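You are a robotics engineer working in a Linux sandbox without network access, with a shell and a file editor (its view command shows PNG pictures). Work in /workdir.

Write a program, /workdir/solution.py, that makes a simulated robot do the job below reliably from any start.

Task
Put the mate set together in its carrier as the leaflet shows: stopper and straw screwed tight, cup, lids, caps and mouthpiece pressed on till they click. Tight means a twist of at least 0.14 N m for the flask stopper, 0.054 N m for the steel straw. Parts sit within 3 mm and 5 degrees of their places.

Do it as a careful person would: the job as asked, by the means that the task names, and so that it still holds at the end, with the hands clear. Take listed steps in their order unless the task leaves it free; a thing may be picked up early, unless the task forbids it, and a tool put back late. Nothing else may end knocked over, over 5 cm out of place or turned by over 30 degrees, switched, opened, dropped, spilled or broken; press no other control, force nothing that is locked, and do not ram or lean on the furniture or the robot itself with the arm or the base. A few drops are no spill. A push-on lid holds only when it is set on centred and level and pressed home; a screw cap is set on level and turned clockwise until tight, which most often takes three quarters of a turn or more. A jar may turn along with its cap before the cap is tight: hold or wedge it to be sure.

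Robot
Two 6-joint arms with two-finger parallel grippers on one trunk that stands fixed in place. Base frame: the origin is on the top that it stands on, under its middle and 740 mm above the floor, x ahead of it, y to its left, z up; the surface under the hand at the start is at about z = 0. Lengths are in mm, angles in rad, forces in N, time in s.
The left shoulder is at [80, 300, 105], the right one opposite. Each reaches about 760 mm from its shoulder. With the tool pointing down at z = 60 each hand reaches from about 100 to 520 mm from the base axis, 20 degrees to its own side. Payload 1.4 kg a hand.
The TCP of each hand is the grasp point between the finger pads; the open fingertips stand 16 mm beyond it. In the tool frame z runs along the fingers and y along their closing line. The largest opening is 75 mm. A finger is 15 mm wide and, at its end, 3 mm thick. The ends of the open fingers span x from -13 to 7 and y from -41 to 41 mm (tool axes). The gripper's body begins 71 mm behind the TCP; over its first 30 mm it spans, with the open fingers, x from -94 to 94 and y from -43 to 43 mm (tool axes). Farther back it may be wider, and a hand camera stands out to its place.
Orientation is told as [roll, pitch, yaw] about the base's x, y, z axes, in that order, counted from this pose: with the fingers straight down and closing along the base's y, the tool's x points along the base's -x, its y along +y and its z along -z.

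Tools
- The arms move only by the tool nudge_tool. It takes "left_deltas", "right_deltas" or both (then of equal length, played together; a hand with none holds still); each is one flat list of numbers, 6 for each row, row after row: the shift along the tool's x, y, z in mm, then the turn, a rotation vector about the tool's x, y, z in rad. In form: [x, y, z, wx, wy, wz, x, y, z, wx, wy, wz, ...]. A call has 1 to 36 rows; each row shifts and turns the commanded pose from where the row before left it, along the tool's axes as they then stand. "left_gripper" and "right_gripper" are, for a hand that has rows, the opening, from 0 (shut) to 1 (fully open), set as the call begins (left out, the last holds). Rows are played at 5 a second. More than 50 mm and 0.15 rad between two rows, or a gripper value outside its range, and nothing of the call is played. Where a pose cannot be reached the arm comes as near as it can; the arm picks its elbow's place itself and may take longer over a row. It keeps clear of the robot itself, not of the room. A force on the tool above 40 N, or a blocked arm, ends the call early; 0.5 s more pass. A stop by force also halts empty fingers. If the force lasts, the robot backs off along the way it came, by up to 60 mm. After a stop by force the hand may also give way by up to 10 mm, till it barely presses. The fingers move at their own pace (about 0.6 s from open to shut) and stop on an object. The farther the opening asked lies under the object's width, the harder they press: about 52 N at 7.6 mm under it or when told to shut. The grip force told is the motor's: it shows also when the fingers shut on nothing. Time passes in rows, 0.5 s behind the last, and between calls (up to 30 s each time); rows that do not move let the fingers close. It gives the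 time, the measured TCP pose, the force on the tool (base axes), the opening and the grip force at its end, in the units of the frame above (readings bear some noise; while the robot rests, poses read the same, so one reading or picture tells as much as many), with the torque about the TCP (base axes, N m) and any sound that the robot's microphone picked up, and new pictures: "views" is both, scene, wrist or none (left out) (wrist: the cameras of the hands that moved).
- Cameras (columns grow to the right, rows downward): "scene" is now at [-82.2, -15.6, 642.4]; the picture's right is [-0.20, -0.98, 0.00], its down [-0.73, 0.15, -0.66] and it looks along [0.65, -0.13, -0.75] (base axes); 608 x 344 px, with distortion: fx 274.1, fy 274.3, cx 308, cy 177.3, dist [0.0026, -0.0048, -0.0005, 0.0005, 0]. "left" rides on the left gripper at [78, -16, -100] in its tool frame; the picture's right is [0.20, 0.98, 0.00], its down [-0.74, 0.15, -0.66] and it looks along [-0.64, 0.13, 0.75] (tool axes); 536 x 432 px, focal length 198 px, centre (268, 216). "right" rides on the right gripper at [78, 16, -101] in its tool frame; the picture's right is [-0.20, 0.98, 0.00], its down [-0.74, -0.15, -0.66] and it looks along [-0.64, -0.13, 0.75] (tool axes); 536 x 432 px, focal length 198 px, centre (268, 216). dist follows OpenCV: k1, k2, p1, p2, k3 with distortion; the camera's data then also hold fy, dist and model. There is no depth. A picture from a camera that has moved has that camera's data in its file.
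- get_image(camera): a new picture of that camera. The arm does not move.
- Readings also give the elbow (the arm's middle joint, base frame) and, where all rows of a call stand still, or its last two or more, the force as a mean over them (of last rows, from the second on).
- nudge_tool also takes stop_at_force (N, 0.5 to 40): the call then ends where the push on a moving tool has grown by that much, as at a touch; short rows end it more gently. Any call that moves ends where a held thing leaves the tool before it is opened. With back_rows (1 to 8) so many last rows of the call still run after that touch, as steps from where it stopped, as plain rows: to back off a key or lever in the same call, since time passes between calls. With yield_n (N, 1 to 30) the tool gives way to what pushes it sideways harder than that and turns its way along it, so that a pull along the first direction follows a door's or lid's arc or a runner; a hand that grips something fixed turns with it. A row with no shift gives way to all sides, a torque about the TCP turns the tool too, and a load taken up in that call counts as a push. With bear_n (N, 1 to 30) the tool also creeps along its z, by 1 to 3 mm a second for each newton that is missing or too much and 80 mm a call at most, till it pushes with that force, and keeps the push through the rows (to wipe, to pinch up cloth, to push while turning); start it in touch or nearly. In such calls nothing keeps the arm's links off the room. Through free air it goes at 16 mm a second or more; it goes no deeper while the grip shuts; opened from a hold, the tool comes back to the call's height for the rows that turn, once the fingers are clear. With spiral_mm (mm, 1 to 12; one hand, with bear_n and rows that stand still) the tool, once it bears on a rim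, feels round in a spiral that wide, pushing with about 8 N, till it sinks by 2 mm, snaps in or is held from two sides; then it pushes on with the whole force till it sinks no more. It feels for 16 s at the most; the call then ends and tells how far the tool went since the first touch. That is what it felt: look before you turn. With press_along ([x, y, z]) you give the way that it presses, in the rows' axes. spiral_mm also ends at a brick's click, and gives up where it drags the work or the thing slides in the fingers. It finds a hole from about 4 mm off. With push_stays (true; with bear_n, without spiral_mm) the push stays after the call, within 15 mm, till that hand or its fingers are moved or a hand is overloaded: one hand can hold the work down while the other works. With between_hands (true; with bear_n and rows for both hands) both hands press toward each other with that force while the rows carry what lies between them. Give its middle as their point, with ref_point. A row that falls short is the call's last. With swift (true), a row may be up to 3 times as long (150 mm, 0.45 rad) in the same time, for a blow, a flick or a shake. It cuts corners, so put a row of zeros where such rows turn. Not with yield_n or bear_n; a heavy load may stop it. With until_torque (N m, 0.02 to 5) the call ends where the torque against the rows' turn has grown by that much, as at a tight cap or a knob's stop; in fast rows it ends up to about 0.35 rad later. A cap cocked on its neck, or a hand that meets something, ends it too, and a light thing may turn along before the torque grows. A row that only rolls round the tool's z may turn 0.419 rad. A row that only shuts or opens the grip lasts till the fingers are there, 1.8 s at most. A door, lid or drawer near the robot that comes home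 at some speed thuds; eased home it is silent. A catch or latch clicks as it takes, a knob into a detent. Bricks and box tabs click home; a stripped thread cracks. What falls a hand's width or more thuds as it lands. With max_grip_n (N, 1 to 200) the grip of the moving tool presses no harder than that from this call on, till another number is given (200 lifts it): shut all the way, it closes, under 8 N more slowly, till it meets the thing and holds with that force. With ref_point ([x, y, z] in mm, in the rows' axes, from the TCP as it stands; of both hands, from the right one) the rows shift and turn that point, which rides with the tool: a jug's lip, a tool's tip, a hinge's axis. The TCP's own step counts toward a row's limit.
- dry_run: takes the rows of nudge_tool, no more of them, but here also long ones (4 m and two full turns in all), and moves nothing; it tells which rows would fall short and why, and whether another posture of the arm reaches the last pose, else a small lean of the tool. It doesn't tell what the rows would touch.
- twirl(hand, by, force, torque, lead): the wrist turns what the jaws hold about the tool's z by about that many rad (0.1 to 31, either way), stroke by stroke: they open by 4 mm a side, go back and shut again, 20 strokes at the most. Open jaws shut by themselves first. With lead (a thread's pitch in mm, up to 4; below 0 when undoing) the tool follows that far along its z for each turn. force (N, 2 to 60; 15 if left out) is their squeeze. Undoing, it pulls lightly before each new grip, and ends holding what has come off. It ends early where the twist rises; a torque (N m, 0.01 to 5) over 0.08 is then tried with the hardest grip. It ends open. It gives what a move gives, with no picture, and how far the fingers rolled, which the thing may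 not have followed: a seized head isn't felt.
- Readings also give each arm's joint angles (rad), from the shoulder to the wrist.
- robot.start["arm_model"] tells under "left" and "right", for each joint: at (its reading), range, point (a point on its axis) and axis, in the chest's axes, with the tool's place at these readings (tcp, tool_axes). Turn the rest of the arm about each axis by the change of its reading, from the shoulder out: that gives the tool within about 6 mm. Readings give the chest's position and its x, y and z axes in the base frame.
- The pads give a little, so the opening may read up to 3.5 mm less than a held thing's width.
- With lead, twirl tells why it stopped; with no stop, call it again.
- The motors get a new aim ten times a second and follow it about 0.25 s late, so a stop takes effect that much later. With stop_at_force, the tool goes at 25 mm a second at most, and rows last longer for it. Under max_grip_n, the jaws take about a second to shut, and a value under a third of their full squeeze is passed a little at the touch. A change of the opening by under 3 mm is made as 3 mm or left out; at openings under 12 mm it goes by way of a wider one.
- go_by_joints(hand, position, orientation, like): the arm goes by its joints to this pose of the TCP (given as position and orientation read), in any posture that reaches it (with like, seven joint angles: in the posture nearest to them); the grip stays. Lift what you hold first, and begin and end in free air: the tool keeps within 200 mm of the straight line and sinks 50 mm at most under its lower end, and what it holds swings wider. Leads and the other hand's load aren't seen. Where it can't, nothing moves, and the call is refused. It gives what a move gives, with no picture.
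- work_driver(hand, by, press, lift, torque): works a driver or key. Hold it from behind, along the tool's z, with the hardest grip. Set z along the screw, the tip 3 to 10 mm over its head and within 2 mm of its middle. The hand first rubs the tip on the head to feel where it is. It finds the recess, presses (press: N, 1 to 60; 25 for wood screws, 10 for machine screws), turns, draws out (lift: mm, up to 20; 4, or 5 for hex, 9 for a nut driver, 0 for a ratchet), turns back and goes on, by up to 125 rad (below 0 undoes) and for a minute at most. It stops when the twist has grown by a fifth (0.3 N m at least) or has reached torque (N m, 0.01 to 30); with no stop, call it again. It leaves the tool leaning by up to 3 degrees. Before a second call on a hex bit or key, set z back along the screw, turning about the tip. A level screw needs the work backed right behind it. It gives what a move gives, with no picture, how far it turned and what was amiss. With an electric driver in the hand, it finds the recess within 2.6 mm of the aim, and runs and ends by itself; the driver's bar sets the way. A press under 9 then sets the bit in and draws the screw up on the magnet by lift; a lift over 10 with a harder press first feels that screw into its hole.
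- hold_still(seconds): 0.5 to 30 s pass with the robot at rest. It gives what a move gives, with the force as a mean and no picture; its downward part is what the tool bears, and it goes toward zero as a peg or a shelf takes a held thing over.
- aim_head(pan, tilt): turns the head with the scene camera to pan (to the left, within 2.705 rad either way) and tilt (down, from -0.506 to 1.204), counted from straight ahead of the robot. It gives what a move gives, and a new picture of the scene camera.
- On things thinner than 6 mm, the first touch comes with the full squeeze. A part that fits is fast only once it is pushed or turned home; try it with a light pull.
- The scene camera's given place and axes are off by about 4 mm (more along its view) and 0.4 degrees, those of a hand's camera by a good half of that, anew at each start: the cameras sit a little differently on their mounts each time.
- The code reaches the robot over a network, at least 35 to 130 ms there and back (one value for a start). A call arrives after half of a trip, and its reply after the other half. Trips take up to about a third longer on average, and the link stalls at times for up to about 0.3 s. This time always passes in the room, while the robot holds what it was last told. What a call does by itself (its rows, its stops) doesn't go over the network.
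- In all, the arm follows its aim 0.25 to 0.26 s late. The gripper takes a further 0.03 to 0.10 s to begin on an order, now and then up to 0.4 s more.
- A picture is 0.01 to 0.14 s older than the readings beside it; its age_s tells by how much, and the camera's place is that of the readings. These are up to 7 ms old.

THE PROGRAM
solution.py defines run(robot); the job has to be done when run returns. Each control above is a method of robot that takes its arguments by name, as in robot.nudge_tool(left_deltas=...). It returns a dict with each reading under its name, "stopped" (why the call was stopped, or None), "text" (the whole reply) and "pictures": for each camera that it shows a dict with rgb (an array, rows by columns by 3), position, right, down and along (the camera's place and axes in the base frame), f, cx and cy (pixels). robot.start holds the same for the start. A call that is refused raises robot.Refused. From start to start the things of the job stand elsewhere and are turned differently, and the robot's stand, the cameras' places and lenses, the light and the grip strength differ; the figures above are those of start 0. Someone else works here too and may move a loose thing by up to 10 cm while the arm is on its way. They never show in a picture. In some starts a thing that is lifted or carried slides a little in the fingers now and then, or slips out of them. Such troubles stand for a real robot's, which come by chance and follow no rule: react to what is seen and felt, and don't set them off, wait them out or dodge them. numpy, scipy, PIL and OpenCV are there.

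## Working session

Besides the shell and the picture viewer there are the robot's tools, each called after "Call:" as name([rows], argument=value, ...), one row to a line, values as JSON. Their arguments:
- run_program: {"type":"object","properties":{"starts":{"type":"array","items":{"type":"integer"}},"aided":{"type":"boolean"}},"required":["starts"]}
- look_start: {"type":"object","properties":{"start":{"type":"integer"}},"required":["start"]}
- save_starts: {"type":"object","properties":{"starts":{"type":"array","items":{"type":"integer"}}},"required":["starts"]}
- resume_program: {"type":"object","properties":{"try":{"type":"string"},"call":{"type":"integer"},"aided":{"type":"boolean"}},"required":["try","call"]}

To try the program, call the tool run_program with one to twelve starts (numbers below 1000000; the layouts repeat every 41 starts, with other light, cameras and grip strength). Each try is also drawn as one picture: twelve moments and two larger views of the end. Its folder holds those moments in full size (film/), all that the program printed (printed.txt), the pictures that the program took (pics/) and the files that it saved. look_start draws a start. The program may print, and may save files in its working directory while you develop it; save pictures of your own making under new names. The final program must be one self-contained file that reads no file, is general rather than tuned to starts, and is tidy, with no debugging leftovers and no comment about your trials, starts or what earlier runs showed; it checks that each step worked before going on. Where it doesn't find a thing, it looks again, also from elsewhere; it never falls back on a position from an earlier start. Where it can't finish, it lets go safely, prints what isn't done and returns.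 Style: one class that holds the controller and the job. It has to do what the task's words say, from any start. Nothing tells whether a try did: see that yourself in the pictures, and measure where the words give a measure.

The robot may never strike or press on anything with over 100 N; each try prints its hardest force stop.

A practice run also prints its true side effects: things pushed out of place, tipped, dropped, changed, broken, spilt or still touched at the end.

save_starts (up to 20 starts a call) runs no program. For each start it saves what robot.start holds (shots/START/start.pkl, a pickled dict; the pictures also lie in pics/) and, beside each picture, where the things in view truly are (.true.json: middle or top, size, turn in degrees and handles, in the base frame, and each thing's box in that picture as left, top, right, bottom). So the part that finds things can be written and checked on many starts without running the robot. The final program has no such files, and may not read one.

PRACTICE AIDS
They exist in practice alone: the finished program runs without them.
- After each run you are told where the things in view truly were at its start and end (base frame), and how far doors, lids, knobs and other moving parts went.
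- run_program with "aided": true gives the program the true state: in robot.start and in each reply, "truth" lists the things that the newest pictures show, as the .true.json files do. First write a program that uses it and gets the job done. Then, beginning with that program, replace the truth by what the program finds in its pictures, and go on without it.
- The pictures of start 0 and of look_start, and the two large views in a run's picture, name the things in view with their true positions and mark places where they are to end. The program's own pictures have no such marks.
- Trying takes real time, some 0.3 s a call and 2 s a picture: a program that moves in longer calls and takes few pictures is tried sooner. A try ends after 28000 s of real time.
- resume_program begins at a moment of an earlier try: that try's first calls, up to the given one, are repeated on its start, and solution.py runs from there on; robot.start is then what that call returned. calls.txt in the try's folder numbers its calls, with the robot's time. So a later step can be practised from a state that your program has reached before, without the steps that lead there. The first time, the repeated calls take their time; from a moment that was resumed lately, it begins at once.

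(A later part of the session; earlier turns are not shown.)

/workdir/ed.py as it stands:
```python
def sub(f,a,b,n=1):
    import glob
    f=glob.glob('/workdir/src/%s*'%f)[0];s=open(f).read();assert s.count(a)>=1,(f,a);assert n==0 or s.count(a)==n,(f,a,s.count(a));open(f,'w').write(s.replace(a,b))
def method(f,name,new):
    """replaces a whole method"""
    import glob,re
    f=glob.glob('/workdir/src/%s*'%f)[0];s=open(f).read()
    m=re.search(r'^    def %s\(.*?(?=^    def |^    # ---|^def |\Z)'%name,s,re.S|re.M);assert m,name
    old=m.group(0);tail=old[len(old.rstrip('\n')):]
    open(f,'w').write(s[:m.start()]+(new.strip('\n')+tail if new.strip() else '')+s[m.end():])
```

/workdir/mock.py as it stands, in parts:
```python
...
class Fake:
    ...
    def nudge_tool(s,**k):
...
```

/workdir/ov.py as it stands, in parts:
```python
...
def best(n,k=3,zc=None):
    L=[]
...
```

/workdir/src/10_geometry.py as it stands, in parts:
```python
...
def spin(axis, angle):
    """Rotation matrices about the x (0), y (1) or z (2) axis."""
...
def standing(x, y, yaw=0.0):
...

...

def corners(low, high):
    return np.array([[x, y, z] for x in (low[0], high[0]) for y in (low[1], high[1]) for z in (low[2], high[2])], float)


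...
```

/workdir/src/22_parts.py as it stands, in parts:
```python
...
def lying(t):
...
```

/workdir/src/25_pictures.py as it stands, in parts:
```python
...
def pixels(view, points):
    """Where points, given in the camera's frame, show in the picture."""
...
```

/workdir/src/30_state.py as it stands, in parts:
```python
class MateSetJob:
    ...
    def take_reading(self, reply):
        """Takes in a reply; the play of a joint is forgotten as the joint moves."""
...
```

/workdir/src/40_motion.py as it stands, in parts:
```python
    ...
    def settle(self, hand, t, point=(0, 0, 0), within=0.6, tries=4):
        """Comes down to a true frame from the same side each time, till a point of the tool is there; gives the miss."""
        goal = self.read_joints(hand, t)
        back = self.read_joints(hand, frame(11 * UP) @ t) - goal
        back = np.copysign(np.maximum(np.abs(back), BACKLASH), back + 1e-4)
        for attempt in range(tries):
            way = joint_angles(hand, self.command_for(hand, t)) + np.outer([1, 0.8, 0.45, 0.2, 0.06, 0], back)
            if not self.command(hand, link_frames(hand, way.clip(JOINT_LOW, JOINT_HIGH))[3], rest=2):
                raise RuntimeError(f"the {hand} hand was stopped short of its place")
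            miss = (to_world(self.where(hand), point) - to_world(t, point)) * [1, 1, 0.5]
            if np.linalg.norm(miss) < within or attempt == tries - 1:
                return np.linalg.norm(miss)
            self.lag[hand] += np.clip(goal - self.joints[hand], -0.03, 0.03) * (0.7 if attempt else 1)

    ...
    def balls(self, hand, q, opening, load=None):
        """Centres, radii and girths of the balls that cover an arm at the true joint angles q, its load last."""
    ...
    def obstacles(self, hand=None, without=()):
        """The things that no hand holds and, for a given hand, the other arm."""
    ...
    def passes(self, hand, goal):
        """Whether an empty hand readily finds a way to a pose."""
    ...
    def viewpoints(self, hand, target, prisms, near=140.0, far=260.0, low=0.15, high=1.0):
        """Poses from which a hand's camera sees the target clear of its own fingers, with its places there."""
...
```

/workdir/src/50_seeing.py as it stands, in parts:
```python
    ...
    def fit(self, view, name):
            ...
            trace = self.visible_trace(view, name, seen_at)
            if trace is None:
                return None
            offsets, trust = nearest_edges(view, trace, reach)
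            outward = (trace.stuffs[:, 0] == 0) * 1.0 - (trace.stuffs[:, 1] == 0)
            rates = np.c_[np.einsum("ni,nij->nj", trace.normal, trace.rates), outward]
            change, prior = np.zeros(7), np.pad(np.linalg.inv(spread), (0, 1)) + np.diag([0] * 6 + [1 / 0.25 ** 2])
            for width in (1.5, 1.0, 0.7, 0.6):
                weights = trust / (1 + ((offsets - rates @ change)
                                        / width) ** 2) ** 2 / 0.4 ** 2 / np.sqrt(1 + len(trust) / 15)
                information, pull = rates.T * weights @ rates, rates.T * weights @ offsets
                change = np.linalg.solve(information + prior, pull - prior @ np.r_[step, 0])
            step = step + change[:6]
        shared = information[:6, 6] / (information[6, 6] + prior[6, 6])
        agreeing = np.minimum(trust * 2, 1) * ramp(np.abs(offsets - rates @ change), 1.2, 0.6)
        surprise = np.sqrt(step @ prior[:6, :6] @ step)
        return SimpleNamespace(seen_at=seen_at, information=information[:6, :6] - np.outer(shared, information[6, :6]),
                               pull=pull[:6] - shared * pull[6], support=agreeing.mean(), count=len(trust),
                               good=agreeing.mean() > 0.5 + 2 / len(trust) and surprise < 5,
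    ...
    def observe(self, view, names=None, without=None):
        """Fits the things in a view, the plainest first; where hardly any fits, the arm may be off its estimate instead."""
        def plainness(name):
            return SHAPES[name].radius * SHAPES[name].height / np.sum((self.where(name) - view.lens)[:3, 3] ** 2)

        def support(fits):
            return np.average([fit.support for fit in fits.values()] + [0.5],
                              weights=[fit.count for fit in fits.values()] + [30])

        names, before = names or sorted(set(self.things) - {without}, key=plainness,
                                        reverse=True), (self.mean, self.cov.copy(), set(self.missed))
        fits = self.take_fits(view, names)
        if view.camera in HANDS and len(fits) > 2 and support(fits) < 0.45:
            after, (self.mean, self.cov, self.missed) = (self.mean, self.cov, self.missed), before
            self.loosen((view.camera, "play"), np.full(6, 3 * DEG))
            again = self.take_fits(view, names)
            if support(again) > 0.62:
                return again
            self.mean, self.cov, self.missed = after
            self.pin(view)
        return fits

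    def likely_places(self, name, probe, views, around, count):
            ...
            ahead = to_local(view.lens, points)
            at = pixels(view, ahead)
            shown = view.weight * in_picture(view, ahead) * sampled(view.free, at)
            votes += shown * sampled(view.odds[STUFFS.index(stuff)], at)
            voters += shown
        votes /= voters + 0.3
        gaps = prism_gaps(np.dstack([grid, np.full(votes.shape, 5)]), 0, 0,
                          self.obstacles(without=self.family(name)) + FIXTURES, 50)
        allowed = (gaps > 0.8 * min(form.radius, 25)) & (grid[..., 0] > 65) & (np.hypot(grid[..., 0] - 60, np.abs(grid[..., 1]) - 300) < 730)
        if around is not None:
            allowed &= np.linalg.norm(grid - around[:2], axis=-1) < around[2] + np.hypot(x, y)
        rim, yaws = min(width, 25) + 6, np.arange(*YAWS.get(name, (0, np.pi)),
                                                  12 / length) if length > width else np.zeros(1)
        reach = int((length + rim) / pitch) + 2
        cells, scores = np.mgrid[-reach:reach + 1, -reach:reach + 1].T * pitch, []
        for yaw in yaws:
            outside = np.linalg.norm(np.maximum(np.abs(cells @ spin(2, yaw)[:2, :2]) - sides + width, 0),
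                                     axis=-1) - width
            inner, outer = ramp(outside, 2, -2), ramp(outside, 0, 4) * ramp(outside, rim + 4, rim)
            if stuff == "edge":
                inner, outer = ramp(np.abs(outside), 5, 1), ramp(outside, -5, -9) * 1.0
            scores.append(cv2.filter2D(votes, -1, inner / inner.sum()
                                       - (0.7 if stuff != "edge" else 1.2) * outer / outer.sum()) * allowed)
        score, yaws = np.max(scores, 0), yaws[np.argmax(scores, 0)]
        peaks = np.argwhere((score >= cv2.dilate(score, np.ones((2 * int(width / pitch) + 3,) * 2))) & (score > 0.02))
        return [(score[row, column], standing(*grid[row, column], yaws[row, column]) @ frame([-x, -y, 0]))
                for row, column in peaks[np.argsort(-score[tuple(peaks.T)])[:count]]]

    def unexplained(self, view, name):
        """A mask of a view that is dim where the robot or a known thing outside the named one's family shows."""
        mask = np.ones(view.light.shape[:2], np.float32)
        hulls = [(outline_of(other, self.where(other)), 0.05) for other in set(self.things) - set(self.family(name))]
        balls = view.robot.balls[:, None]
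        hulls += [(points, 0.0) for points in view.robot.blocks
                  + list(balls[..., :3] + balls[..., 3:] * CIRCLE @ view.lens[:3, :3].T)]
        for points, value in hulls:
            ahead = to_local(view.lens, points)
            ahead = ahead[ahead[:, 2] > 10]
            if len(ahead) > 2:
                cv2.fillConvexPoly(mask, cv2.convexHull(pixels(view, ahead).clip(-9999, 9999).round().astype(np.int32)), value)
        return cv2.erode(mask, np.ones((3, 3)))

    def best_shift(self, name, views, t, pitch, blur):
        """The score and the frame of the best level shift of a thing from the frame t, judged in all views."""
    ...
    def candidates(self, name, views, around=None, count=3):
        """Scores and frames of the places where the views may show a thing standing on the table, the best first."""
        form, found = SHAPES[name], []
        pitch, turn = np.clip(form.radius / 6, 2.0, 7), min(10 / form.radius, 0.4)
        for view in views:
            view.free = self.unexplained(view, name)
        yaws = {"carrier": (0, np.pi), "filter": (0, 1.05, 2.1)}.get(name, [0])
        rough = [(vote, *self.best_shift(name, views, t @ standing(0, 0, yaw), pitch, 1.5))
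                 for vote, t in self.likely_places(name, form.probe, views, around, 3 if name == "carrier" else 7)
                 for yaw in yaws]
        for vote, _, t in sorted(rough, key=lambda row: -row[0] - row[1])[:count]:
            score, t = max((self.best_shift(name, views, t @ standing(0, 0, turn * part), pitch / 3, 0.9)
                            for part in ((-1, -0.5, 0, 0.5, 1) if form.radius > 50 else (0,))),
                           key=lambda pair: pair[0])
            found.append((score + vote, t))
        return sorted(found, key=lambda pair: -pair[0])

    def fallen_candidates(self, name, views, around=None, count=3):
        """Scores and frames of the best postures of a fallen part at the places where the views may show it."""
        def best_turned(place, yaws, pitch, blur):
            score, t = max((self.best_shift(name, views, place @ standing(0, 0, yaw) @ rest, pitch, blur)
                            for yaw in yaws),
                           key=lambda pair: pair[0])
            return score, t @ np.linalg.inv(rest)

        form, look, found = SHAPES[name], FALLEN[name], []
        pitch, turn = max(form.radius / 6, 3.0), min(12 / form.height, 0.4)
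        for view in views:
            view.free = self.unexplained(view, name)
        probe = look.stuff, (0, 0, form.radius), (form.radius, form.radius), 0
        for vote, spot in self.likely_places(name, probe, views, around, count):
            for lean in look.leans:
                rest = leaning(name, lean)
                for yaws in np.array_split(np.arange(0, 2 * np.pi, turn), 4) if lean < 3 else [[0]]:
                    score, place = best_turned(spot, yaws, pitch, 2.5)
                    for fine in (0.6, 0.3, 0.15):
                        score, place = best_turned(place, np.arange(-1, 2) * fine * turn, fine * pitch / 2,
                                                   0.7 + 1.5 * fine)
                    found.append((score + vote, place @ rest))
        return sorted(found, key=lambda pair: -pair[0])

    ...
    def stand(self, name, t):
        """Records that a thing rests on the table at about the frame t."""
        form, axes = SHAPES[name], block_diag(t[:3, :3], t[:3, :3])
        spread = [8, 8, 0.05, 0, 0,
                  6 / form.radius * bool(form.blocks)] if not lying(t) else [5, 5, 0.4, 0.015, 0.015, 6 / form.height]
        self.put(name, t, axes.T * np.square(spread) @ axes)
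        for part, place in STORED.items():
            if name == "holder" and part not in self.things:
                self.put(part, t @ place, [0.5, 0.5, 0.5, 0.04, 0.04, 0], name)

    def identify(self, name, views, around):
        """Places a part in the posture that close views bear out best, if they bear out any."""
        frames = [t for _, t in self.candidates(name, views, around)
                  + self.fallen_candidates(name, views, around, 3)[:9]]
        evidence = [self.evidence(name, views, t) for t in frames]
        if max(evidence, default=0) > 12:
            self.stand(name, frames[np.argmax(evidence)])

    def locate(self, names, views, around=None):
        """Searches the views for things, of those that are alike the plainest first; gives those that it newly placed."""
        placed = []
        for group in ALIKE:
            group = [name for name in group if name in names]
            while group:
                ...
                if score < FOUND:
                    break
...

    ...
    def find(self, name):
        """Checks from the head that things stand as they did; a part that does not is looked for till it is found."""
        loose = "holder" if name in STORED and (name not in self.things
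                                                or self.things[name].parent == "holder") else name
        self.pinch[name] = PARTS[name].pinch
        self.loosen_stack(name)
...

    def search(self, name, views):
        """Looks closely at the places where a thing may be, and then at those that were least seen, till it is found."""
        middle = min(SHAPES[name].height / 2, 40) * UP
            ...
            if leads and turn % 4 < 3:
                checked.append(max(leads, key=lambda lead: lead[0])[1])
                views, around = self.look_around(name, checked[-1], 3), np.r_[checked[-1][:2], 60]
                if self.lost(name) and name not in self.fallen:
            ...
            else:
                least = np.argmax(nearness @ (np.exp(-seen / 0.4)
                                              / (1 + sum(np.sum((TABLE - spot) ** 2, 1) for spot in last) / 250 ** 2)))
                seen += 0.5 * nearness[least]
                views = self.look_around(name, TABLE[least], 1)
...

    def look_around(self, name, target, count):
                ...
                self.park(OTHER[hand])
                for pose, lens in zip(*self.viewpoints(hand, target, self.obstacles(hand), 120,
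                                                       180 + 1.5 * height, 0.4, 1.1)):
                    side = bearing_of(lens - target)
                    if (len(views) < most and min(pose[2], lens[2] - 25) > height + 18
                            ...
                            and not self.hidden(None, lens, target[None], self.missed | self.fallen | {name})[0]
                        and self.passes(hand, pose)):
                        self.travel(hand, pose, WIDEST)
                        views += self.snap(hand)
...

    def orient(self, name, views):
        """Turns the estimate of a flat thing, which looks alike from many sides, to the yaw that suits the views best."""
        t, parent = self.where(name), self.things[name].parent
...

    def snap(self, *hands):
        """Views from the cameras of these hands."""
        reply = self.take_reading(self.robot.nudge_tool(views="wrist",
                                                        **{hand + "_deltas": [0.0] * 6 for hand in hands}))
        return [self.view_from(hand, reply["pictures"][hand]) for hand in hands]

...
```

```bash
cd /workdir; cat > st3.py <<'EOF'
from ed import *
sub('40','''        """Comes down to a true frame from the same side each time, till a point of the tool is there; gives the miss."""''',
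'''        """Comes down to a true frame, always from one side, till a point of the tool is there; gives the miss."""''')
sub('50','''                weights = trust / (1 + ((offsets - rates @ change)
                                        / width) ** 2) ** 2 / 0.4 ** 2 / np.sqrt(1 + len(trust) / 15)
''','''                misses = (offsets - rates @ change) / width
                weights = trust / (1 + misses ** 2) ** 2 / 0.4 ** 2 / np.sqrt(1 + len(trust) / 15)
''')
sub('50','''        """Fits the things in a view, the plainest first; where hardly any fits, the arm may be off its estimate instead."""''',
'''        """Fits the things in a view, the plainest first; where hardly any fits, the arm's estimate may be off."""''')
sub('50','''        names, before = names or sorted(set(self.things) - {without}, key=plainness,
                                        reverse=True), (self.mean, self.cov.copy(), set(self.missed))
''','''        names = names or sorted(set(self.things) - {without}, key=plainness, reverse=True)
        before = self.mean, self.cov.copy(), set(self.missed)
''')
sub('50','''        allowed = (gaps > 0.8 * min(form.radius, 25)) & (grid[..., 0] > 65) & (np.hypot(grid[..., 0] - 60, np.abs(grid[..., 1]) - 300) < 730)
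''','''        within_reach = (grid[..., 0] > 65) & (np.hypot(grid[..., 0] - 60, np.abs(grid[..., 1]) - 300) < 730)
        allowed = within_reach & (gaps > 0.8 * min(form.radius, 25))
''')
sub('50','''        rim, yaws = min(width, 25) + 6, np.arange(*YAWS.get(name, (0, np.pi)),
                                                  12 / length) if length > width else np.zeros(1)
''','''        yaws = np.arange(*YAWS.get(name, (0, np.pi)), 12 / length) if length > width else np.zeros(1)
        rim = min(width, 25) + 6
''')
sub('50','''            outside = np.linalg.norm(np.maximum(np.abs(cells @ spin(2, yaw)[:2, :2]) - sides + width, 0),
                                     axis=-1) - width
''','''            turned = np.abs(cells @ spin(2, yaw)[:2, :2])
            outside = np.linalg.norm(np.maximum(turned - sides + width, 0), axis=-1) - width
''')
sub('50','''            scores.append(cv2.filter2D(votes, -1, inner / inner.sum()
                                       - (0.7 if stuff != "edge" else 1.2) * outer / outer.sum()) * allowed)
''','''            kernel = inner / inner.sum() - (1.2 if stuff == "edge" else 0.7) * outer / outer.sum()
            scores.append(cv2.filter2D(votes, -1, kernel) * allowed)
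''')
sub('50','''        hulls += [(points, 0.0) for points in view.robot.blocks
                  + list(balls[..., :3] + balls[..., 3:] * CIRCLE @ view.lens[:3, :3].T)]
''','''        discs = list(balls[..., :3] + balls[..., 3:] * CIRCLE @ view.lens[:3, :3].T)
        hulls += [(points, 0.0) for points in view.robot.blocks + discs]
''')
sub('50','''                cv2.fillConvexPoly(mask, cv2.convexHull(pixels(view, ahead).clip(-9999, 9999).round().astype(np.int32)), value)
''','''                at = pixels(view, ahead).clip(-9999, 9999).round().astype(np.int32)
                cv2.fillConvexPoly(mask, cv2.convexHull(at), value)
''')
sub('50','''            score, t = max((self.best_shift(name, views, t @ standing(0, 0, turn * part), pitch / 3, 0.9)
                            for part in ((-1, -0.5, 0, 0.5, 1) if form.radius > 50 else (0,))),
                           key=lambda pair: pair[0])
''','''            score, t = best_of(self.best_shift(name, views, t @ standing(0, 0, turn * share), pitch / 3, 0.9)
                               for share in ((-1, -0.5, 0, 0.5, 1) if form.radius > 50 else (0,)))
''')
sub('50','''            score, t = max((self.best_shift(name, views, place @ standing(0, 0, yaw) @ rest, pitch, blur)
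                            for yaw in yaws),
                           key=lambda pair: pair[0])
''','''            score, t = best_of(self.best_shift(name, views, place @ standing(0, 0, yaw) @ rest, pitch, blur)
                               for yaw in yaws)
''')
sub('50','''                    for fine in (0.6, 0.3, 0.15):
                        score, place = best_turned(place, np.arange(-1, 2) * fine * turn, fine * pitch / 2,
                                                   0.7 + 1.5 * fine)
''','''                    for fine in (0.6, 0.3, 0.15):
                        nearby = np.arange(-1, 2) * fine * turn
                        score, place = best_turned(place, nearby, fine * pitch / 2, 0.7 + 1.5 * fine)
''')
sub('50','''        spread = [8, 8, 0.05, 0, 0,
                  6 / form.radius * bool(form.blocks)] if not lying(t) else [5, 5, 0.4, 0.015, 0.015, 6 / form.height]
''','''        if lying(t):
            spread = [5, 5, 0.4, 0.015, 0.015, 6 / form.height]
        else:
            spread = [8, 8, 0.05, 0, 0, 6 / form.radius * bool(form.blocks)]
''')
sub('50','''        frames = [t for _, t in self.candidates(name, views, around)
                  + self.fallen_candidates(name, views, around, 3)[:9]]
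''','''        found = self.candidates(name, views, around) + self.fallen_candidates(name, views, around, 3)[:9]
        frames = [t for _, t in found]
''')
sub('50','''        """Searches the views for things, of those that are alike the plainest first; gives those that it newly placed."""''',
'''        """Searches the views for things, of those that are alike the plainest first; gives those newly placed."""''')
sub('50','''        loose = "holder" if name in STORED and (name not in self.things
                                                or self.things[name].parent == "holder") else name
''','''        stored = name in STORED and (name not in self.things or self.things[name].parent == "holder")
        loose = "holder" if stored else name
''')
sub('50','''        """Looks closely at the places where a thing may be, and then at those that were least seen, till it is found."""''',
'''        """Looks closely at the places where a thing may be, and then at those least seen, till it is found."""''')
sub('50','''                checked.append(max(leads, key=lambda lead: lead[0])[1])
''','''                checked.append(best_of(leads)[1])
''')
sub('50','''                least = np.argmax(nearness @ (np.exp(-seen / 0.4)
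                                              / (1 + sum(np.sum((TABLE - spot) ** 2, 1) for spot in last) / 250 ** 2)))
''','''                remoteness = 1 + sum(np.sum((TABLE - spot) ** 2, 1) for spot in last) / 250 ** 2
                least = np.argmax(nearness @ (np.exp(-seen / 0.4) / remoteness))
''')
sub('50','''                for pose, lens in zip(*self.viewpoints(hand, target, self.obstacles(hand), 120,
                                                       180 + 1.5 * height, 0.4, 1.1)):
''','''                poses, lenses = self.viewpoints(hand, target, self.obstacles(hand), 120, 180 + 1.5 * height, 0.4, 1.1)
                for pose, lens in zip(poses, lenses):
''')
sub('50','''                        and self.passes(hand, pose)):
                        self.travel''','''                            and self.passes(hand, pose)):
                        self.travel''')
sub('50','''        """Turns the estimate of a flat thing, which looks alike from many sides, to the yaw that suits the views best."""''',
'''        """Turns the estimate of a flat thing, which looks alike from many sides, to the yaw that suits the views."""''')
sub('50','''        reply = self.take_reading(self.robot.nudge_tool(views="wrist",
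                                                        **{hand + "_deltas": [0.0] * 6 for hand in hands}))
''','''        still = {hand + "_deltas": [0.0] * 6 for hand in hands}
        reply = self.take_reading(self.robot.nudge_tool(views="wrist", **still))
''')
sub('10','''def corners(low, high):''','''def best_of(rows):
    """The row that begins with the highest score."""
    return max(rows, key=lambda row: row[0])


def corners(low, high):''')
EOF
python st3.py; cat src/55_plans.py
```

```text
    # --------------------------------------------------------------------------------------------- choosing the grips

    def grasp_poses(self, hand, name, t, tilts=TILTS):
        """Poses, by tilt and by yaw, that grip a part at the frame t; the fingers close across a part that lies."""
        pinch = self.pinch[name]
        yaws = bearing_of(t[:3, 2]) + pinch.skew + np.array([0, np.pi]) if lying(t) else bearing_of(t[:3, 3] - arm_base(hand)) + SWINGS
        return pinching(pinch, t, yaws, tilts[:, None])

    def spread_for(self, name):
        """The opening with which the fingers come to a part and leave it."""
        return min(self.pinch[name].width + 16, WIDEST)

    def top_over_pinch(self, name, t):
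        return outline_of(name, t)[:, 2].max() - to_world(t, self.pinch[name].point)[2]

    def lift_of(self, name, t=None):
        """How far the open fingers rise from their grip on a part, here or at the frame t, till they clear its top."""
        return max(self.top_over_pinch(name, self.where(name) if t is None else t) + 21, 35)

    def parked_obstacles(self, hand, without):
        """What is in a hand's way while the other arm is parked."""
        return self.obstacles(without=without) + self.arm_prisms(OTHER[hand], tool_frame(sided(OTHER[hand], PARK)))

    def room_over(self, hand, name, t, poses, prisms):
        """For grasp poses by tilt and by yaw: the room over the part, with the hand tilted up to three steps more."""
        room = self.room(hand, tool_frame(poses + [0, 0, self.lift_of(name, t) + 3, 0, 0]),
                         self.spread_for(name), prisms, enough=14)
        return np.max([room[np.minimum(np.arange(len(room)) + more, len(room) - 1)] - 2 * more for more in range(4)], 0)

    def entry_of(self, name, goal):
        """The height over its goal at which a part is clear of all that stands on the goal's base."""
        return goal.depth + 14 + 16 * (name == "steel cup" and goal.depth > 0)

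    def grasp_merits(self, hand, name, t, seated=False, firmness=0.25, tilts=TILTS):
        """Grasp poses and their merits: the room that they leave, there and lifted, their ease, view and strength."""
        poses, part = self.grasp_poses(hand, name, t, tilts), PARTS[name]
        prisms = np.array(self.parked_obstacles(hand, [name, part.base if seated else name]))
        prisms[prisms[:, 8] < outline_of(name, t)[:, 2].min() + 2, 8] -= 7
        room = np.min([self.room(hand, tool_frame(poses + [0, 0, z, 0, 0]), self.spread_for(name), prisms, enough=14)
                       for z in (0, self.entry_of(name, part) + 5 if seated else LIFT)]
                      + [self.room_over(hand, name, t, poses, prisms)], 0)
        swings = wrapped(poses[..., 3] - bearing_of(t[:3, 3] - arm_base(hand)))
        ease = -4 * np.abs(poses[..., 4] - part.tilt) - 1.2 * np.abs(swings - 0.7 * (seated and part.fit == "screw"))
        lenses = (tool_frame(poses + [0, 0, self.lift_of(name, t) / 2, 0, 0]) @ MOUNTS[hand])[..., None, :3, 3]
        sight = lenses + (to_world(t, self.pinch[name].point) - lenses) * np.linspace(0.1, 0.9, 7)[:, None]
        ease -= 7 * (prism_gaps(sight, 0, 0, prisms, 1).min(-1) < 0)
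        if seated and part.fit == "push":
            ease -= firmness * (FIRMEST - self.strength(hand, tool_frame(poses)).clip(0, FIRMEST))
        return poses, np.where(room > 3, room + np.maximum(ease, -50), -99)

    def best_grip(self, name):
        """The hand and the pose that best grip a part on its seat and bear on it."""
        options = [(merits.max(), hand, poses.reshape(-1, 5)[np.argmax(merits)])
                   for hand in HANDS for poses, merits in [self.grasp_merits(hand, name, self.where(name), True, 1.3)]]
        merit, hand, pose = max(options, key=lambda option: option[0])
        if merit < -50:
            raise self.cramped(f"no room to grip the {name}")
        return hand, pose

    def legs(self, hand, name, start, spot=None):
        """The ways in which a hand can take a part from the frame start to its seat or to a spot, the best first."""
        part, seated = PARTS[name], spot is None
        picks, first = self.grasp_merits(hand, name, start)
        if first.max() < -50:
            return []
        end = self.where(part.base) @ part.seat if seated else spot
        places, second = self.grasp_merits(hand, name, end, seated)
        merits = first[:, :, None] + second[:, None, :] + 2 * np.minimum(first[:, :, None], second[:, None, :])
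        if name == "filter" and seated:
            turn = places[:, None, :, 3] - picks[:, :, None, 3] - heading(end) + heading(start)
            merits[np.abs(wrapped(turn, np.pi)) > 0.11] = -999
        legs = []
        for tilt, table in enumerate(merits):
            a, b = np.unravel_index(np.argmax(table), table.shape)
            if table[a, b] > -50:
                goal = part if seated else resting_place(None, spot)
                legs.append(SimpleNamespace(merit=table[a, b] / 4, hand=hand, pick=picks[tilt, a],
                                            place=places[tilt, b], goal=goal))
        return sorted(legs, key=lambda leg: -leg.merit)

    def passable(self, name, leg):
        """Whether there is a clear way for a leg's load."""
        load = self.load_of(name, np.linalg.inv(tool_frame(leg.pick)) @ self.where(name), upright(self.where(name)))
        start, goal = leg.pick + [0, 0, LIFT, 0, 0], leg.place + [0, 0, self.entry_of(name, leg.goal), 0, 0]
        return self.route(leg.hand, start, goal, self.pinch[name].width, self.parked_obstacles(leg.hand, [name]),
                          load, 200) is not None

    def free_spots(self, name):
        """Frames of some roomy places on the table for a part, apart from each other."""
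        spots = np.array([[x, y, 5] for x in range(140, 520, 30) for y in range(-360, 361, 30)], float)
        gaps = prism_gaps(spots, SHAPES[name].radius, 0, self.obstacles(without=[name]) + FIXTURES, 70)
        order = np.argsort(0.1 * np.linalg.norm(spots - [300, 0, 0], axis=1) - gaps)
        chosen = []
        for spot in spots[order][gaps[order] > 20]:
            if len(chosen) < 12 and all(np.linalg.norm(spot - other) > 55 for other in chosen):
                chosen.append(spot)
        return [standing(*spot[:2], yaw) for spot in chosen
                for yaw in np.arange(0, np.pi, 0.8 if name == "filter" else 4)]

    def ways_down(self, hand, name):
        """Legs by which a hand can stand the part that it holds on the table."""
        tilt, legs = np.argmin(np.abs(TILTS - pose_of(np.linalg.inv(self.where(name)) @ self.where(hand))[4])), []
        for spot in self.free_spots(name):
            poses, merits = (table[tilt] for table in self.grasp_merits(hand, name, spot))
            if merits.max() > -50:
                legs.append(SimpleNamespace(hand=hand, place=poses[np.argmax(merits)], goal=resting_place(None, spot)))
        return legs

    def plan(self, name):
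        """The next leg of a part's way to its seat: straight there, or to a free spot from which it gets there."""
        if not upright(self.where(name)):
            return self.righting(name) or self.dislodging(name)
        direct = sorted((leg for hand in HANDS for leg in self.legs(hand, name, self.where(name))),
                        key=lambda leg: -leg.merit)
        direct = next((leg for leg in direct[:6] if self.passable(name, leg)), None)
        if direct and (direct.merit > 5 or name in STORED):
            return direct
        return self.relay(name, self, direct.merit + 5 if direct else -50) or direct

    def relay(self, name, later, least=-50):
        """A leg, of more than the least merit, to a free spot from which a part gets to its seat in the later scene."""
        relays = []
        for spot in self.free_spots(name) if name != "straw" else []:
            onward = max((leg.merit for hand in HANDS for leg in later.legs(hand, name, spot)), default=-99)
            relays += [(min(leg.merit, onward) + 0.1 * (leg.merit + onward), leg) for hand in HANDS if onward > -50
                       for leg in self.legs(hand, name, self.where(name), spot)[:2]]
        relays = sorted(relays, key=lambda pair: -pair[0])[:12]
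        return next((leg for merit, leg in relays if merit > least and self.passable(name, leg)), None)

    def holds(self, hand, name, frames, seated=False):
        """Rows of pose, merit, the tilt that the hand would have with the part upright, and the number of the frame."""
        rows = []
        for number, t in enumerate(frames):
            poses, merits = self.grasp_merits(hand, name, t, seated, tilts=ALL_TILTS)
            lean = np.arctan2(t[0, 2] * np.cos(poses[..., 3]) + t[1, 2] * np.sin(poses[..., 3]), t[2, 2])
            rows += list(np.dstack([poses, merits, poses[..., 4] + lean, np.full(merits.shape, number)])[merits > -50])
        return np.reshape(rows, (-1, 8))

    def resting_frames(self, name, lean):
        """Frames at which a part can rest on the table with this lean."""
        yaws = np.arange(0, 2 * np.pi, np.pi / 8) if 0 < lean < 3 else [0]
        spots = self.free_spots(name)[::4 if name == "filter" else 1][:8]
        frames = [standing(*spot[:2, 3], yaw) @ leaning(name, lean) for spot in spots for yaw in yaws]
        prisms = self.obstacles(without=[name]) + FIXTURES
        return [t for t in frames if prism_gaps(outline_of(name, t), 0, 0, prisms, 20).min() > 15]

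    def righting(self, name):
        """The next leg for a fallen part: onto its foot, or else to where it can be taken for the leg after.

        The straw cannot stand, so it goes to its seat.
        """
        form, later = SHAPES[name], None
        tipping = np.arctan2(form.edges[form.edges[:, 2] < 0.5, 0].max(), form.height / 2)
        picks = {hand: self.holds(hand, name, [self.where(name)]) for hand in HANDS}
        for lean, slack in ((0, max(0.9 * tipping - 0.1, 0)), (FALLEN[name].leans[0], 0.15),
                            (np.pi, 0))[:2 if lying(self.where(name)) else 3]:
            seated = name == "straw" and not lean
            frames = [self.seat_of(PARTS[name])] if seated else self.resting_frames(name, lean)
            places, onward, options = {hand: self.holds(hand, name, frames, seated)
                                       for hand in HANDS}, np.full(len(frames), -99.0), []
            for hand in HANDS if later else ():
                np.maximum.at(onward, places[hand][:, 7].astype(int),
                              pairings(places[hand], later[0][hand], later[1])[0].max(1, initial=-99))
            for hand, rows in places.items():
                if later:
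                    rows[:, 5] = np.minimum(rows[:, 5], onward[rows[:, 7].astype(int)]) + 0.01 * rows[:, 5]
                merits, miss = pairings(picks[hand], rows, slack)
                options += [(merits[a, b], hand, picks[hand][a], rows[b], miss[a, b])
                            for a, b in np.argwhere(merits > -50)]
            for merit, hand, pick, place, miss in sorted(options, key=lambda option: -option[0])[:40:4]:
                seat = self.leaned_seat(name, place, place[6] - place[4] + miss)
                leg = SimpleNamespace(merit=merit, hand=hand, pick=pick[:5], place=place[:5], goal=PARTS[name]
                                      if seated else resting_place(None, seat))
                if self.passable(name, leg):
                    return leg
            later = places, slack
        return None

    def dislodging(self, name):
        """A leg that takes a part from where it lies too cramped for its proper grip, and lays it down in the open."""
        t, options = self.where(name), []
        for doubt, self.pinch[name] in odd_pinches(name) if lying(t) else ():
            options += [(row[5] - 5 * doubt, hand, self.pinch[name], row[:5]) for hand in HANDS
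                        for row in self.holds(hand, name, [t])]
        seats = self.resting_frames(name, np.arccos(t[2, 2])) if options else []
        for _, hand, self.pinch[name], pick in sorted(options, key=lambda option: -option[0])[:18:3]:
            end, legs = int(np.cos(pick[3] - bearing_of(t[:3, 2]) - self.pinch[name].skew) < 0), []
            for seat in seats:
                poses, merits = self.grasp_merits(hand, name, seat, tilts=pick[4:])
                legs.append(SimpleNamespace(merit=merits[0, end], hand=hand, pick=pick, place=poses[0, end],
                                            goal=resting_place(None, seat)))
            for leg in sorted(legs, key=lambda leg: -leg.merit)[:2]:
                if leg.merit > -50 and self.passable(name, leg):
                    return leg
        return None

    def leaned_seat(self, name, pose, lean):
        """The frame of a part that touches the table under the fingertips at a pose, and leans toward its yaw."""
        t = standing(0, 0, pose[3]) @ leaning(name, lean)
        return frame((to_world(tool_frame(pose[:5]), PINCH * UP) - to_world(t, self.pinch[name].point)) * [1, 1, 0]) @ t

    def foreseen(self, name):
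        """A copy of the job as it will stand when a part's turn has come."""
        later = copy.copy(self)
        for key in ("things", "slots", "pinch", "missed", "fallen", "mean", "cov"):
            setattr(later, key, copy.copy(getattr(self, key)))
        for earlier in self.left[:self.left.index(name)]:
            later.put(earlier, self.place_of(earlier), np.zeros(6), PARTS[earlier].base)
        return later

    def sweep(self, hand, name, prisms, push=10):
        """The best stroke by which a hand that can push so hard turns a part, and a pose at which it can come and go."""
        poses, part = self.grasp_poses(hand, name, self.where(name)), PARTS[name]
        low, high, over = (self.room(hand, tool_frame(poses + [0, 0, z, 0, 0]), self.spread_for(name),
                                     prisms, enough=10) > 3
                           for z in (-part.rest, 14, self.lift_of(name) + 3))
        low &= self.strength(hand, tool_frame(poses)) > push
        best = SimpleNamespace(merit=-99, hand=hand, start=None, entry=None, turn=0, hold=None, push=push)
        for tilt, row in enumerate(poses):
            run, extra = 0, np.where(over[tilt:tilt + 4].any(0), over[tilt:tilt + 4].argmax(0), 999)
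            for last, flag in enumerate(low[tilt] & high[tilt]):
                run = min(run + 1, 11) * flag
                turn, entry = (run - 1) * 0.2, min(range(last, last - run, -1), key=lambda k: extra[k], default=last)
                merit = (min(turn, 1.6) + 0.2 * turn - 1.5 * abs(TILTS[tilt] - part.tilt)
                         - 0.1 * abs(SWINGS[last] - turn / 2)
                         - 0.1 * extra[entry] + 0.14 * (push - 10))
                if run > 2 and merit > best.merit:
                    best.merit, best.start, best.entry, best.turn = merit, row[last], row[entry], turn
        return best

    def held_sweeps(self, hand, name):
        """Strokes by which a hand can turn a part while the other one holds the part's base from the side."""
        base, holder = PARTS[name].base, OTHER[hand]
        t, prisms = self.where(base), self.obstacles(without=self.family(base))
        outward = bearing_of(t[:3, 3] - arm_base(holder))
        poses = np.array([[*to_world(t, [0, 0, height]), outward + yaw, tilt]
                          for height in (95, 115, 135) for tilt in np.arange(0.9, 1.75, 0.15) for yaw in SWINGS])
        room = np.min([self.room(holder, tool_frame(poses) @ frame(-back * UP), WIDEST, prisms, enough=12)
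                       for back in (0, 25, 55)], 0)
        sweeps = []
        for k in self.rng.permutation(np.flatnonzero(room > 4))[:50]:
            sweep = self.sweep(hand, name, prisms + self.arm_prisms(holder, tool_frame(poses[k]), WIDEST))
            sweep.hold, sweep.merit = poses[k], sweep.merit + 5 + room[k] / 20
            sweeps.append(sweep)
        return sweeps

    def best_sweep(self, name):
        """The best stroke for turning a part of those to which the hands find a way."""
        base = PARTS[name].base
        sweeps = [self.sweep(hand, name, self.parked_obstacles(hand, [name, base]), push)
                  for hand in HANDS for push in ((10, 16, 20, 24) if base == "flask" else (10,))]
        sweeps += [sweep for hand in HANDS if base == "flask" for sweep in self.held_sweeps(hand, name)]
        for sweep in sorted((sweep for sweep in sweeps if sweep.turn), key=lambda sweep: -sweep.merit):
            hand, holder = sweep.hand, OTHER[sweep.hand]
            ways = [(hand, self.raised(hand, sweep.entry, self.lift_of(name) + 3), self.spread_for(name),
                     self.parked_obstacles(hand, []))]
            if sweep.hold is not None:
                ways.append((holder, pose_of(tool_frame(sweep.hold) @ frame(-55 * UP)), WIDEST,
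                             self.obstacles() + self.arm_prisms(hand, tool_frame(sweep.entry), self.spread_for(name))))
            if all(self.route(mover, sided(mover, PARK), *way, None, 200) is not None for mover, *way in ways):
                return sweep
        raise self.cramped(f"no room to turn the {name}")
```

```bash
cd /workdir; cat src/60_handling.py
```

```text
    # ------------------------------------------------------------------------------------------------------ handling

    def look(self, *hands, views=None):
        """Updates the estimate from the hands' cameras; gives, for each thing, the best support that it found."""
        self.views, support = views or self.snap(*hands), {}
        for view in self.views:
            for name, fit in self.observe(view).items():
                support[name] = max(support.get(name, 0), fit.support)
        return support

    def grasp_frame(self, name, pose):
        """The tool frame, at the yaw and tilt of the pose, that grips a part; the yaw follows one that lies."""
        t, pinch = self.where(name), self.pinch[name]
        return tool_frame(pinching(pinch, t, pose[3]
                                   + lying(t) * wrapped(bearing_of(t[:3, 2]) + pinch.skew - pose[3], np.pi), pose[4]))

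    def reach(self, hand, name, pose):
        """Brings the open fingers down round a part."""
        self.park(OTHER[hand])
        hover = self.raised(hand, pose, self.lift_of(name) + 3)
        self.travel(hand, hover, self.spread_for(name))
        self.loosen_stack(name)
        clear = frame((self.top_over_pinch(name, self.where(name)) + 12) * UP)
        for _ in range(2):
            if self.look(hand).get(name, 1) < SEEN + 0.15 * (not upright(self.where(name))):
                (self.fallen if name in self.strayed else self.missed).add(name)
                self.strayed.add(name)
                raise RuntimeError(f"the {name} is not where it was")
            if self.recheck(self.views):
                raise RuntimeError("a thing was moved")
            self.settle(hand, clear @ self.grasp_frame(name, hover), within=1.2, tries=2)
        if not self.move(hand, frame(5 * UP) @ self.grasp_frame(name, pose), stride=8):
            raise RuntimeError(f"the {hand} hand was stopped at the {name}")
        self.look(hand)
        self.settle(hand, self.grasp_frame(name, pose), PINCH * UP, within=0.7, tries=3)

    def grips(self, hand, name):
        return -self.pinch[name].give < self.opening[hand] - self.pinch[name].width < 2.5

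    def grip(self, name, leg):
        """Closes the fingers on a part, which from then on moves with the hand."""
        hand = leg.hand
        self.reach(hand, name, leg.pick)
        self.look(hand)
        self.set_fingers(hand, 0, max_grip_n=PARTS[name].squeeze)
        if not self.grips(hand, name):
            self.fallen.add(name)
            raise RuntimeError(f"the fingers missed the {name}")
        parent, t = self.things[name].parent, self.where(name)
        depth = PARTS[name].depth if parent == PARTS[name].base else {"straw": 22.0, "mouthpiece": 8.0}.get(name, 0.0) * (parent == "holder")
        back = resting_place(parent, np.linalg.inv(self.where(parent)) @ t, depth)
        self.way_back = SimpleNamespace(hand=hand, place=leg.pick, goal=back)
        t[:3, 3] -= self.where(hand)[:3, 1] * to_local(self.where(hand), to_world(t, self.pinch[name].point))[1]
        self.put(name, t, [0.7, 0.7, 1, 0.012, 0.012, 0.05 * (name == "filter")], hand)

    def pick(self, name, leg):
        """Grips a part and lifts it."""
        self.grip(name, leg)
        self.move(leg.hand, frame(LIFT * UP) @ self.where(leg.hand), stride=12)
        if not self.check_load(name, [leg.hand]) and upright(self.where(name)):
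            raise RuntimeError(f"the {name} does not show in the fingers")

    def check_load(self, name, cameras):
        """Makes sure that the first of these hands still has a part, and sees how it has slid; tells whether it shows."""
        hand, thing, best = cameras[0], self.things[name], SimpleNamespace(score=-9)
        self.views = self.snap(*cameras)
        if not self.grips(hand, name):
            raise RuntimeError(f"the {name} slipped out of the fingers")
        for view in self.views:
            self.observe(view, without=name)
        mean, cov, local = self.mean, self.cov, thing.local
        fall = self.top_over_pinch(name, self.where(name)) * self.where(hand)[2, :3]
        traces = [self.visible_trace(view, name, np.linalg.inv(self.lens(view)) @ self.where(name))
                  for view in self.views]
        counts = np.array([len(trace.at) if trace else 0 for trace in traces])
        for slip in SLIPS:
            if best.score < 0.9 - slip.doubt:
                self.mean, self.cov = mean, cov.copy()
                thing.local = frame(PINCH * UP, spin(1, slip.turn)) @ frame(-PINCH * UP - slip.drop * fall) @ local
                self.loosen(name, self.slip_spread(name, slip.slide, slip.swing))
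                fits = [self.observe(view, [name]).get(name) for view in self.views]
                shares = [fit.support * min(1.15 * fit.count / (count + 1), 1) if fit else 0
                          for fit, count in zip(fits, counts)]
                score = np.average(shares, weights=np.sqrt(counts) + 1e-6) - slip.doubt
                if score > best.score:
                    best = SimpleNamespace(score=score, support=max(shares), state=(self.mean, self.cov, thing.local))
        self.mean, self.cov, thing.local = best.state
        for view in self.views:
            self.pin(view)
        return best.support > 0.5

    def seat_of(self, goal, height=0.0):
        return self.where(goal.base) @ frame(height * UP) @ goal.seat

    def place_of(self, name):
        """The frame of a part when it and all under it sit exactly in their places."""
        return self.place_of(PARTS[name].base) @ PARTS[name].seat if name in PARTS else self.where(name)

    def offset(self, name, goal):
        """How far a part is from a seat, in the axes of the seat's base, and how far it leans from it."""
        t = np.linalg.inv(self.where(goal.base)) @ self.where(name)
        return (t - goal.seat)[:3, 3], np.arccos(min(t[:3, 2] @ goal.seat[:3, 2], 1))

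    def carrying_frame(self, name, leg, height):
        """The tool frame, at about the leg's yaw, that holds the part at this height over the leg's goal."""
        t, grip = self.seat_of(leg.goal, height), np.linalg.inv(self.where(name)) @ self.where(leg.hand)
        wanted = t[:3, :3].T @ tool_frame(leg.place)[:3, :3] @ grip[:3, :3].T
        turn = np.arctan2(wanted[1, 0] - wanted[0, 1], wanted[0, 0] + wanted[1, 1])
        return t @ standing(0, 0, np.pi * round(turn / np.pi) if name == "filter" else turn) @ grip

    def watch(self, name, leg):
        """Brings the free hand's camera to see the mouth of a seat from the side; tells whether it can."""
        hand, target = OTHER[leg.hand], self.seat_of(leg.goal, leg.goal.depth)[:3, 3]
        prisms = (self.obstacles() + self.arm_prisms(leg.hand, margin=30)
                  + self.arm_prisms(leg.hand, self.carrying_frame(name, leg, 0), WIDEST, 30))
        poses, lenses = self.viewpoints(hand, target, prisms, 130, 330, 0.2, 0.8)
        across = unit((self.where(leg.hand) @ MOUNTS[leg.hand])[:3, 3] - target)
        merits = -np.linalg.norm(lenses - target, axis=1) / 120 - np.abs(unit(lenses - target) @ across) ** 2
        solids = self.robot_solids(hand)
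        marks = np.r_[target + (SHAPES[name].radius + 2) * CIRCLE, target + [[0, 0, 15], [0, 0, 30]]]
        best = np.argsort(-merits)[:25]
        shown = [1 - self.hidden(solids, lenses[k], marks, [name]).mean() for k in best]
        for k in best[np.argsort(-merits[best] - 3 * np.array(shown))][:3]:
            if self.passes(hand, poses[k]) and self.attempt(self.travel, hand, poses[k], WIDEST):
                return True
        return False

    def line_up(self, name, leg, cameras):
        """Brings the held part to just above its goal, centred and level."""
        hand, depth = leg.hand, leg.goal.depth
        entry = self.entry_of(name, leg.goal) - 8
        for height in [entry] + [depth + 3.5] * 4:
            foot = to_local(self.where(hand), self.where(name)[:3, 3])
            self.settle(hand, self.carrying_frame(name, leg, height), foot, 0.45 if depth else 2)
            shown = self.check_load(name, cameras)
            place, lean = self.offset(name, leg.goal)
            if shown and np.linalg.norm(place[:2]) < (0.55 if depth else 3) and lean < 1.2 * DEG and height < depth + 8:
                break

    def lower(self, name, leg):
        """Lowers the held part straight down till it rests on something, and bears on it lightly."""
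        hand, goal, top = leg.hand, leg.goal, self.where(leg.hand)
        self.lag[hand] += joint_angles(hand, self.aim[hand]) - joint_angles(hand, self.command_for(hand, top))
        start, end = self.offset(name, goal)[0][2], goal.rest - (2 if goal.depth else 12)
        for height in np.linspace(start, end, int((start - end) / 6) + 2)[1:]:
            self.move(hand, frame((height - start) * UP) @ top, stride=2.5)
            if not self.grips(hand, name):
                raise RuntimeError(f"the {name} slipped out of the fingers")
            if self.offset(name, goal)[0][2] > height + 4.5:
                break
        self.move(hand, frame((self.offset(name, goal)[0][2] - start) * UP) @ top, push=3, stride=4)

    def deliver(self, name, leg):
        """Carries the held part to its goal and lowers it till it rests there; gives the cameras that see it."""
        hand, goal, cameras = leg.hand, leg.goal, [leg.hand]
        self.park(OTHER[hand])
        self.travel(hand, pose_of(self.carrying_frame(name, leg, self.entry_of(name, goal))))
        for attempt in range(6):
            if goal.depth and self.watch(name, leg):
                cameras = [hand, OTHER[hand]]
            self.loosen_stack(goal.base)
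            self.check_load(name, cameras)
            if self.recheck(self.views):
                raise RuntimeError("a thing was moved")
            if name == "filter" and attempt:
                self.orient(name, self.views)
            if self.room(hand, self.carrying_frame(name, leg, 8), self.pinch[name].width,
                         self.obstacles(without=[goal.base])) < 0:
                raise self.cramped(f"no room for the hand with the {name}")
            self.line_up(name, leg, cameras)
            self.lower(name, leg)
            if not goal.depth:
                return cameras
            self.loosen_stack(goal.base)
            self.check_load(name, cameras)
            if self.offset(name, goal)[0][2] < goal.rest + min(0.6 * (goal.depth - goal.rest), 5):
                return cameras
            self.draw_back(name, leg)
        raise RuntimeError(f"the {name} does not go into its place")

    def draw_back(self, name, leg):
        """Lifts the held part off a goal that did not take it; it may have swung in the fingers."""
        self.move(leg.hand, self.carrying_frame(name, leg, self.entry_of(name, leg.goal)), stride=8)
        self.loosen(name, self.slip_spread(name, 1, 0.04))

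    def let_go(self, hand, name, base, t=None):
        """Opens the fingers round a part, which from then on moves with the base, and draws the hand up."""
        self.put(name, self.where(name) if t is None
                 else t, [0.8, 0.8, 1.5, 0.02, 0.02, 0.05 * (name == "filter")], base)
        self.lag[hand] = np.zeros(6)
        self.move(hand, self.where(hand))
        self.loosen_stack(base)
        self.set_fingers(hand, self.spread_for(name))
        self.rise(hand, self.lift_of(name))

    def set_down(self, name, leg):
        """Stands the held part at a goal where it stays loose."""
        cameras = self.deliver(name, leg)
        self.let_go(leg.hand, name, leg.goal.base)
        if leg.goal.base is None and leg.goal.seat[2, 2] < 0.999:
            self.fallen.add(name)
        self.look(*cameras)

    def press(self, name, leg, cameras=None):
        """Presses the held part home, harder and harder till it clicks; a hand too weak there leaves it on its seat."""
        hand, goal = leg.hand, leg.goal
        self.sounds.clear()
        for _ in range(3):
            cameras = cameras or self.deliver(name, leg)
            most = np.clip(self.strength(hand, self.carrying_frame(name, leg, 0)), 6, FIRMEST)
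            for push in np.linspace(6, most, int(most / 3)):
                height = max(self.offset(name, goal)[0][2] - 1.5, 0)
                if "snap" in self.sounds or not self.move(hand, self.carrying_frame(name, leg, height),
                                                          push=push, stride=6):
                    break
            self.move(hand, self.carrying_frame(name, leg, 0), stride=8)
            if "snap" in self.sounds:
                self.fastened.add(name)
            if name in self.fastened or push < FIRMEST:
                self.let_go(hand, name, goal.base, self.seat_of(goal) if name in self.fastened else None)
                self.look(*cameras)
                return
            self.draw_back(name, leg)
            cameras = None
        raise RuntimeError(f"the {name} does not click")

    def press_anew(self, name):
        """Presses home a part that rests on its seat, with the strongest grip."""
        hand, pose = self.best_grip(name)
        leg = SimpleNamespace(hand=hand, pick=pose, place=pose, goal=PARTS[name])
        self.grip(name, leg)
        self.press(name, leg, [hand])
        if name not in self.fastened:
            raise RuntimeError(f"the {name} does not click")

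    def straighten(self):
        """Makes sure that the straw stands upright in the slot, and stands it up by its mouthpiece if it leans."""
        name = "mouthpiece"
        for _ in range(5):
            self.loosen_stack(name)
            self.look_around(name, to_world(self.where("straw"), 80 * UP), 2)
            if np.linalg.norm((self.where(name) - self.place_of(name))[:2, 3]) < 3.5:
                return
            hand, pose = self.best_grip(name)
            self.reach(hand, name, pose)
            self.set_fingers(hand, 0, max_grip_n=PARTS[name].squeeze)
            self.move(hand, tool_frame(pinching(self.pinch[name], self.place_of(name), *pose[3:])), stride=2, rest=3)
            self.put("filter", self.place_of("filter"), [0.5, 0.5, 0.3, 0, 0, 0.05], "carrier")
            self.set_fingers(hand, self.spread_for(name))
            self.rise(hand, self.lift_of(name))
        raise RuntimeError("the straw leans")

    def stroke(self, hand, axis, start, turn, push, **options):
        """Turns the tool clockwise from the frame start about the z axis of a frame, pushing down.

        Gives its last frame, or None if it was stopped by the twist.
        """
        share = np.linspace(0, 1, int(abs(turn) / 0.11) + 3)[1:]
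        aims = axis @ frame(np.zeros((len(share), 3)), spin(2, -turn * share)) @ np.linalg.inv(axis) @ start
        if self.command(hand, self.command_for(hand, aims, push), **options):
            return aims[-1]
        if "until_torque" not in options:
            raise RuntimeError(f"the {hand} hand was stopped in a turn")
        return None

    def swing(self, hand, name, pose, **options):
        """Swings the open fingers round a part to the yaw of the pose."""
        turn = wrapped(pose_of(self.where(hand))[3] - pose[3])
        return self.stroke(hand, self.where(name), self.grasp_frame(name, pose + [0, 0, 0, turn, 0]),
                           turn, 0, **options)

    def start_thread(self, name, leg):
        """Sets the held part into its thread and turns it as far as the hand can."""
        hand = leg.hand
        cameras = self.deliver(name, leg)
        axis, start = self.seat_of(leg.goal), self.carrying_frame(name, leg, leg.goal.rest)
        turns = np.arange(1, 13) * 0.1
        arc = axis @ frame(np.zeros((len(turns), 3)), spin(2, -turns)) @ np.linalg.inv(axis) @ start
        prisms = self.obstacles(hand, without=[leg.goal.base])
        free = np.minimum(*(self.room(hand, frame(z * UP) @ arc, self.spread_for(name), prisms)
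                            for z in (0, self.lift_of(name)))) > 3
        turn = 0.1 * np.cumprod(free).sum()
        if turn:
            self.move(hand, self.stroke(hand, axis, start, turn, 3))
        self.fastened.add(name)
        self.let_go(hand, name, leg.goal.base, self.seat_of(leg.goal, self.offset(name, leg.goal)[0][2]))
        self.look(*cameras)

    def hold(self, hand, name, pose):
        """Grips a thing from the side, at the height, yaw and tilt of the pose."""
        self.travel(hand, pose_of(tool_frame(pose) @ frame(-55 * UP)), WIDEST)
        self.look(hand)
        t = self.where(name)
        t = tool_frame(np.r_[to_world(t, [0, 0, pose[2] - t[2, 3]]), pose[3:]])
        self.settle(hand, t @ frame(-50 * UP), within=1.0, tries=2)
        self.move(hand, t, stride=10)
        self.set_fingers(hand, 0, max_grip_n=45)
        return t

    def screw(self, name):
        """Turns a part that stands in its thread till it is tight, the flask held by the other hand where that can reach."""
        part, sweep = PARTS[name], self.best_sweep(name)
        hand = sweep.hand
        self.reach(hand, name, sweep.entry)
        holding = None if sweep.hold is None else self.hold(OTHER[hand], part.base, sweep.hold)
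        try:
            self.tighten(name, sweep, wedged=part.base == "flask" and holding is None)
        finally:
            if holding is not None:
                self.set_fingers(OTHER[hand], WIDEST)
                self.move(OTHER[hand], holding @ frame(-55 * UP), stride=12)
        self.swing(hand, name, sweep.entry)
        self.rise(hand, self.lift_of(name))
        self.loosen_stack(name)
        self.look(hand)

    def tighten(self, name, sweep, wedged):
        """Turns a part stroke by stroke till a twist well over what it must be has stopped three strokes of four.

        A wedged base is pressed onto its floor, so that it turns along only when the part is tight: that hides the twist,
        so the part is turned for more than a full turn after it is seen to be down.  The straw is turned upright.
        """
        part, hand, twists, lefts, stops = PARTS[name], sweep.hand, [], [], []
        self.swing(hand, name, sweep.start)
        self.swing(hand, name, sweep.start - [0, 0, 0, sweep.turn, 0], rest=4)
        idle = self.reading[hand + "_wrist_torque"][2]
        for count in range(int(40 / sweep.turn)):
            self.swing(hand, name, sweep.start)
            if count % 3 == 2 or name == "straw":
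                self.loosen(name, [0, 0, 0.6, 0, 0, 0])
                self.loosen_stack(name)
                self.look(hand)
            lefts.append(self.offset(name, part)[0][2])
            if abs((self.where(hand) - self.grasp_frame(name, sweep.start))[2, 3]) > 2.5:
                self.settle(hand, self.grasp_frame(name, sweep.start), PINCH * UP, within=1.5)
            self.move(hand, self.grasp_frame(name, sweep.start), opening=0, max_grip_n=part.squeeze, rest=5)
            if not self.grips(hand, name):
                raise RuntimeError(f"the fingers missed the {name}")
            if name == "straw":
                self.put("filter", self.place_of("filter"), [0.3, 0.3, 0.3, 0, 0, 0.05], "carrier")
            axis, near = self.seat_of(part, lefts[-1]), lefts[-1] < 2
            start = tool_frame(pinching(part.pinch, axis, *sweep.start[3:]))
            if wedged:
                end = self.stroke(hand, axis, start, sweep.turn, sweep.push if near else 8, rest=2)
            else:
                end = self.stroke(hand, axis, start, sweep.turn, 3, rest=4, until_torque=2.2 * part.twist)
            twists.append(near * (2 * part.twist if end is None else self.reading[hand + "_wrist_torque"][2] - idle))
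            stops.append(near and end is None)
            if end is not None:
                self.move(hand, end, stride=10)
            self.set_fingers(hand, self.spread_for(name))
            self.things[name].local[2, 3] -= np.clip(lefts[-1], 0, part.pitch * sweep.turn / (2 * np.pi))
            if np.sum(np.less(lefts, 1)) * sweep.turn > 7 if wedged else sum(stops[-4:]) > 2:
                return
        if wedged or np.mean(twists[-4:]) < part.twist:
            raise RuntimeError(f"the {name} does not get tight")
```

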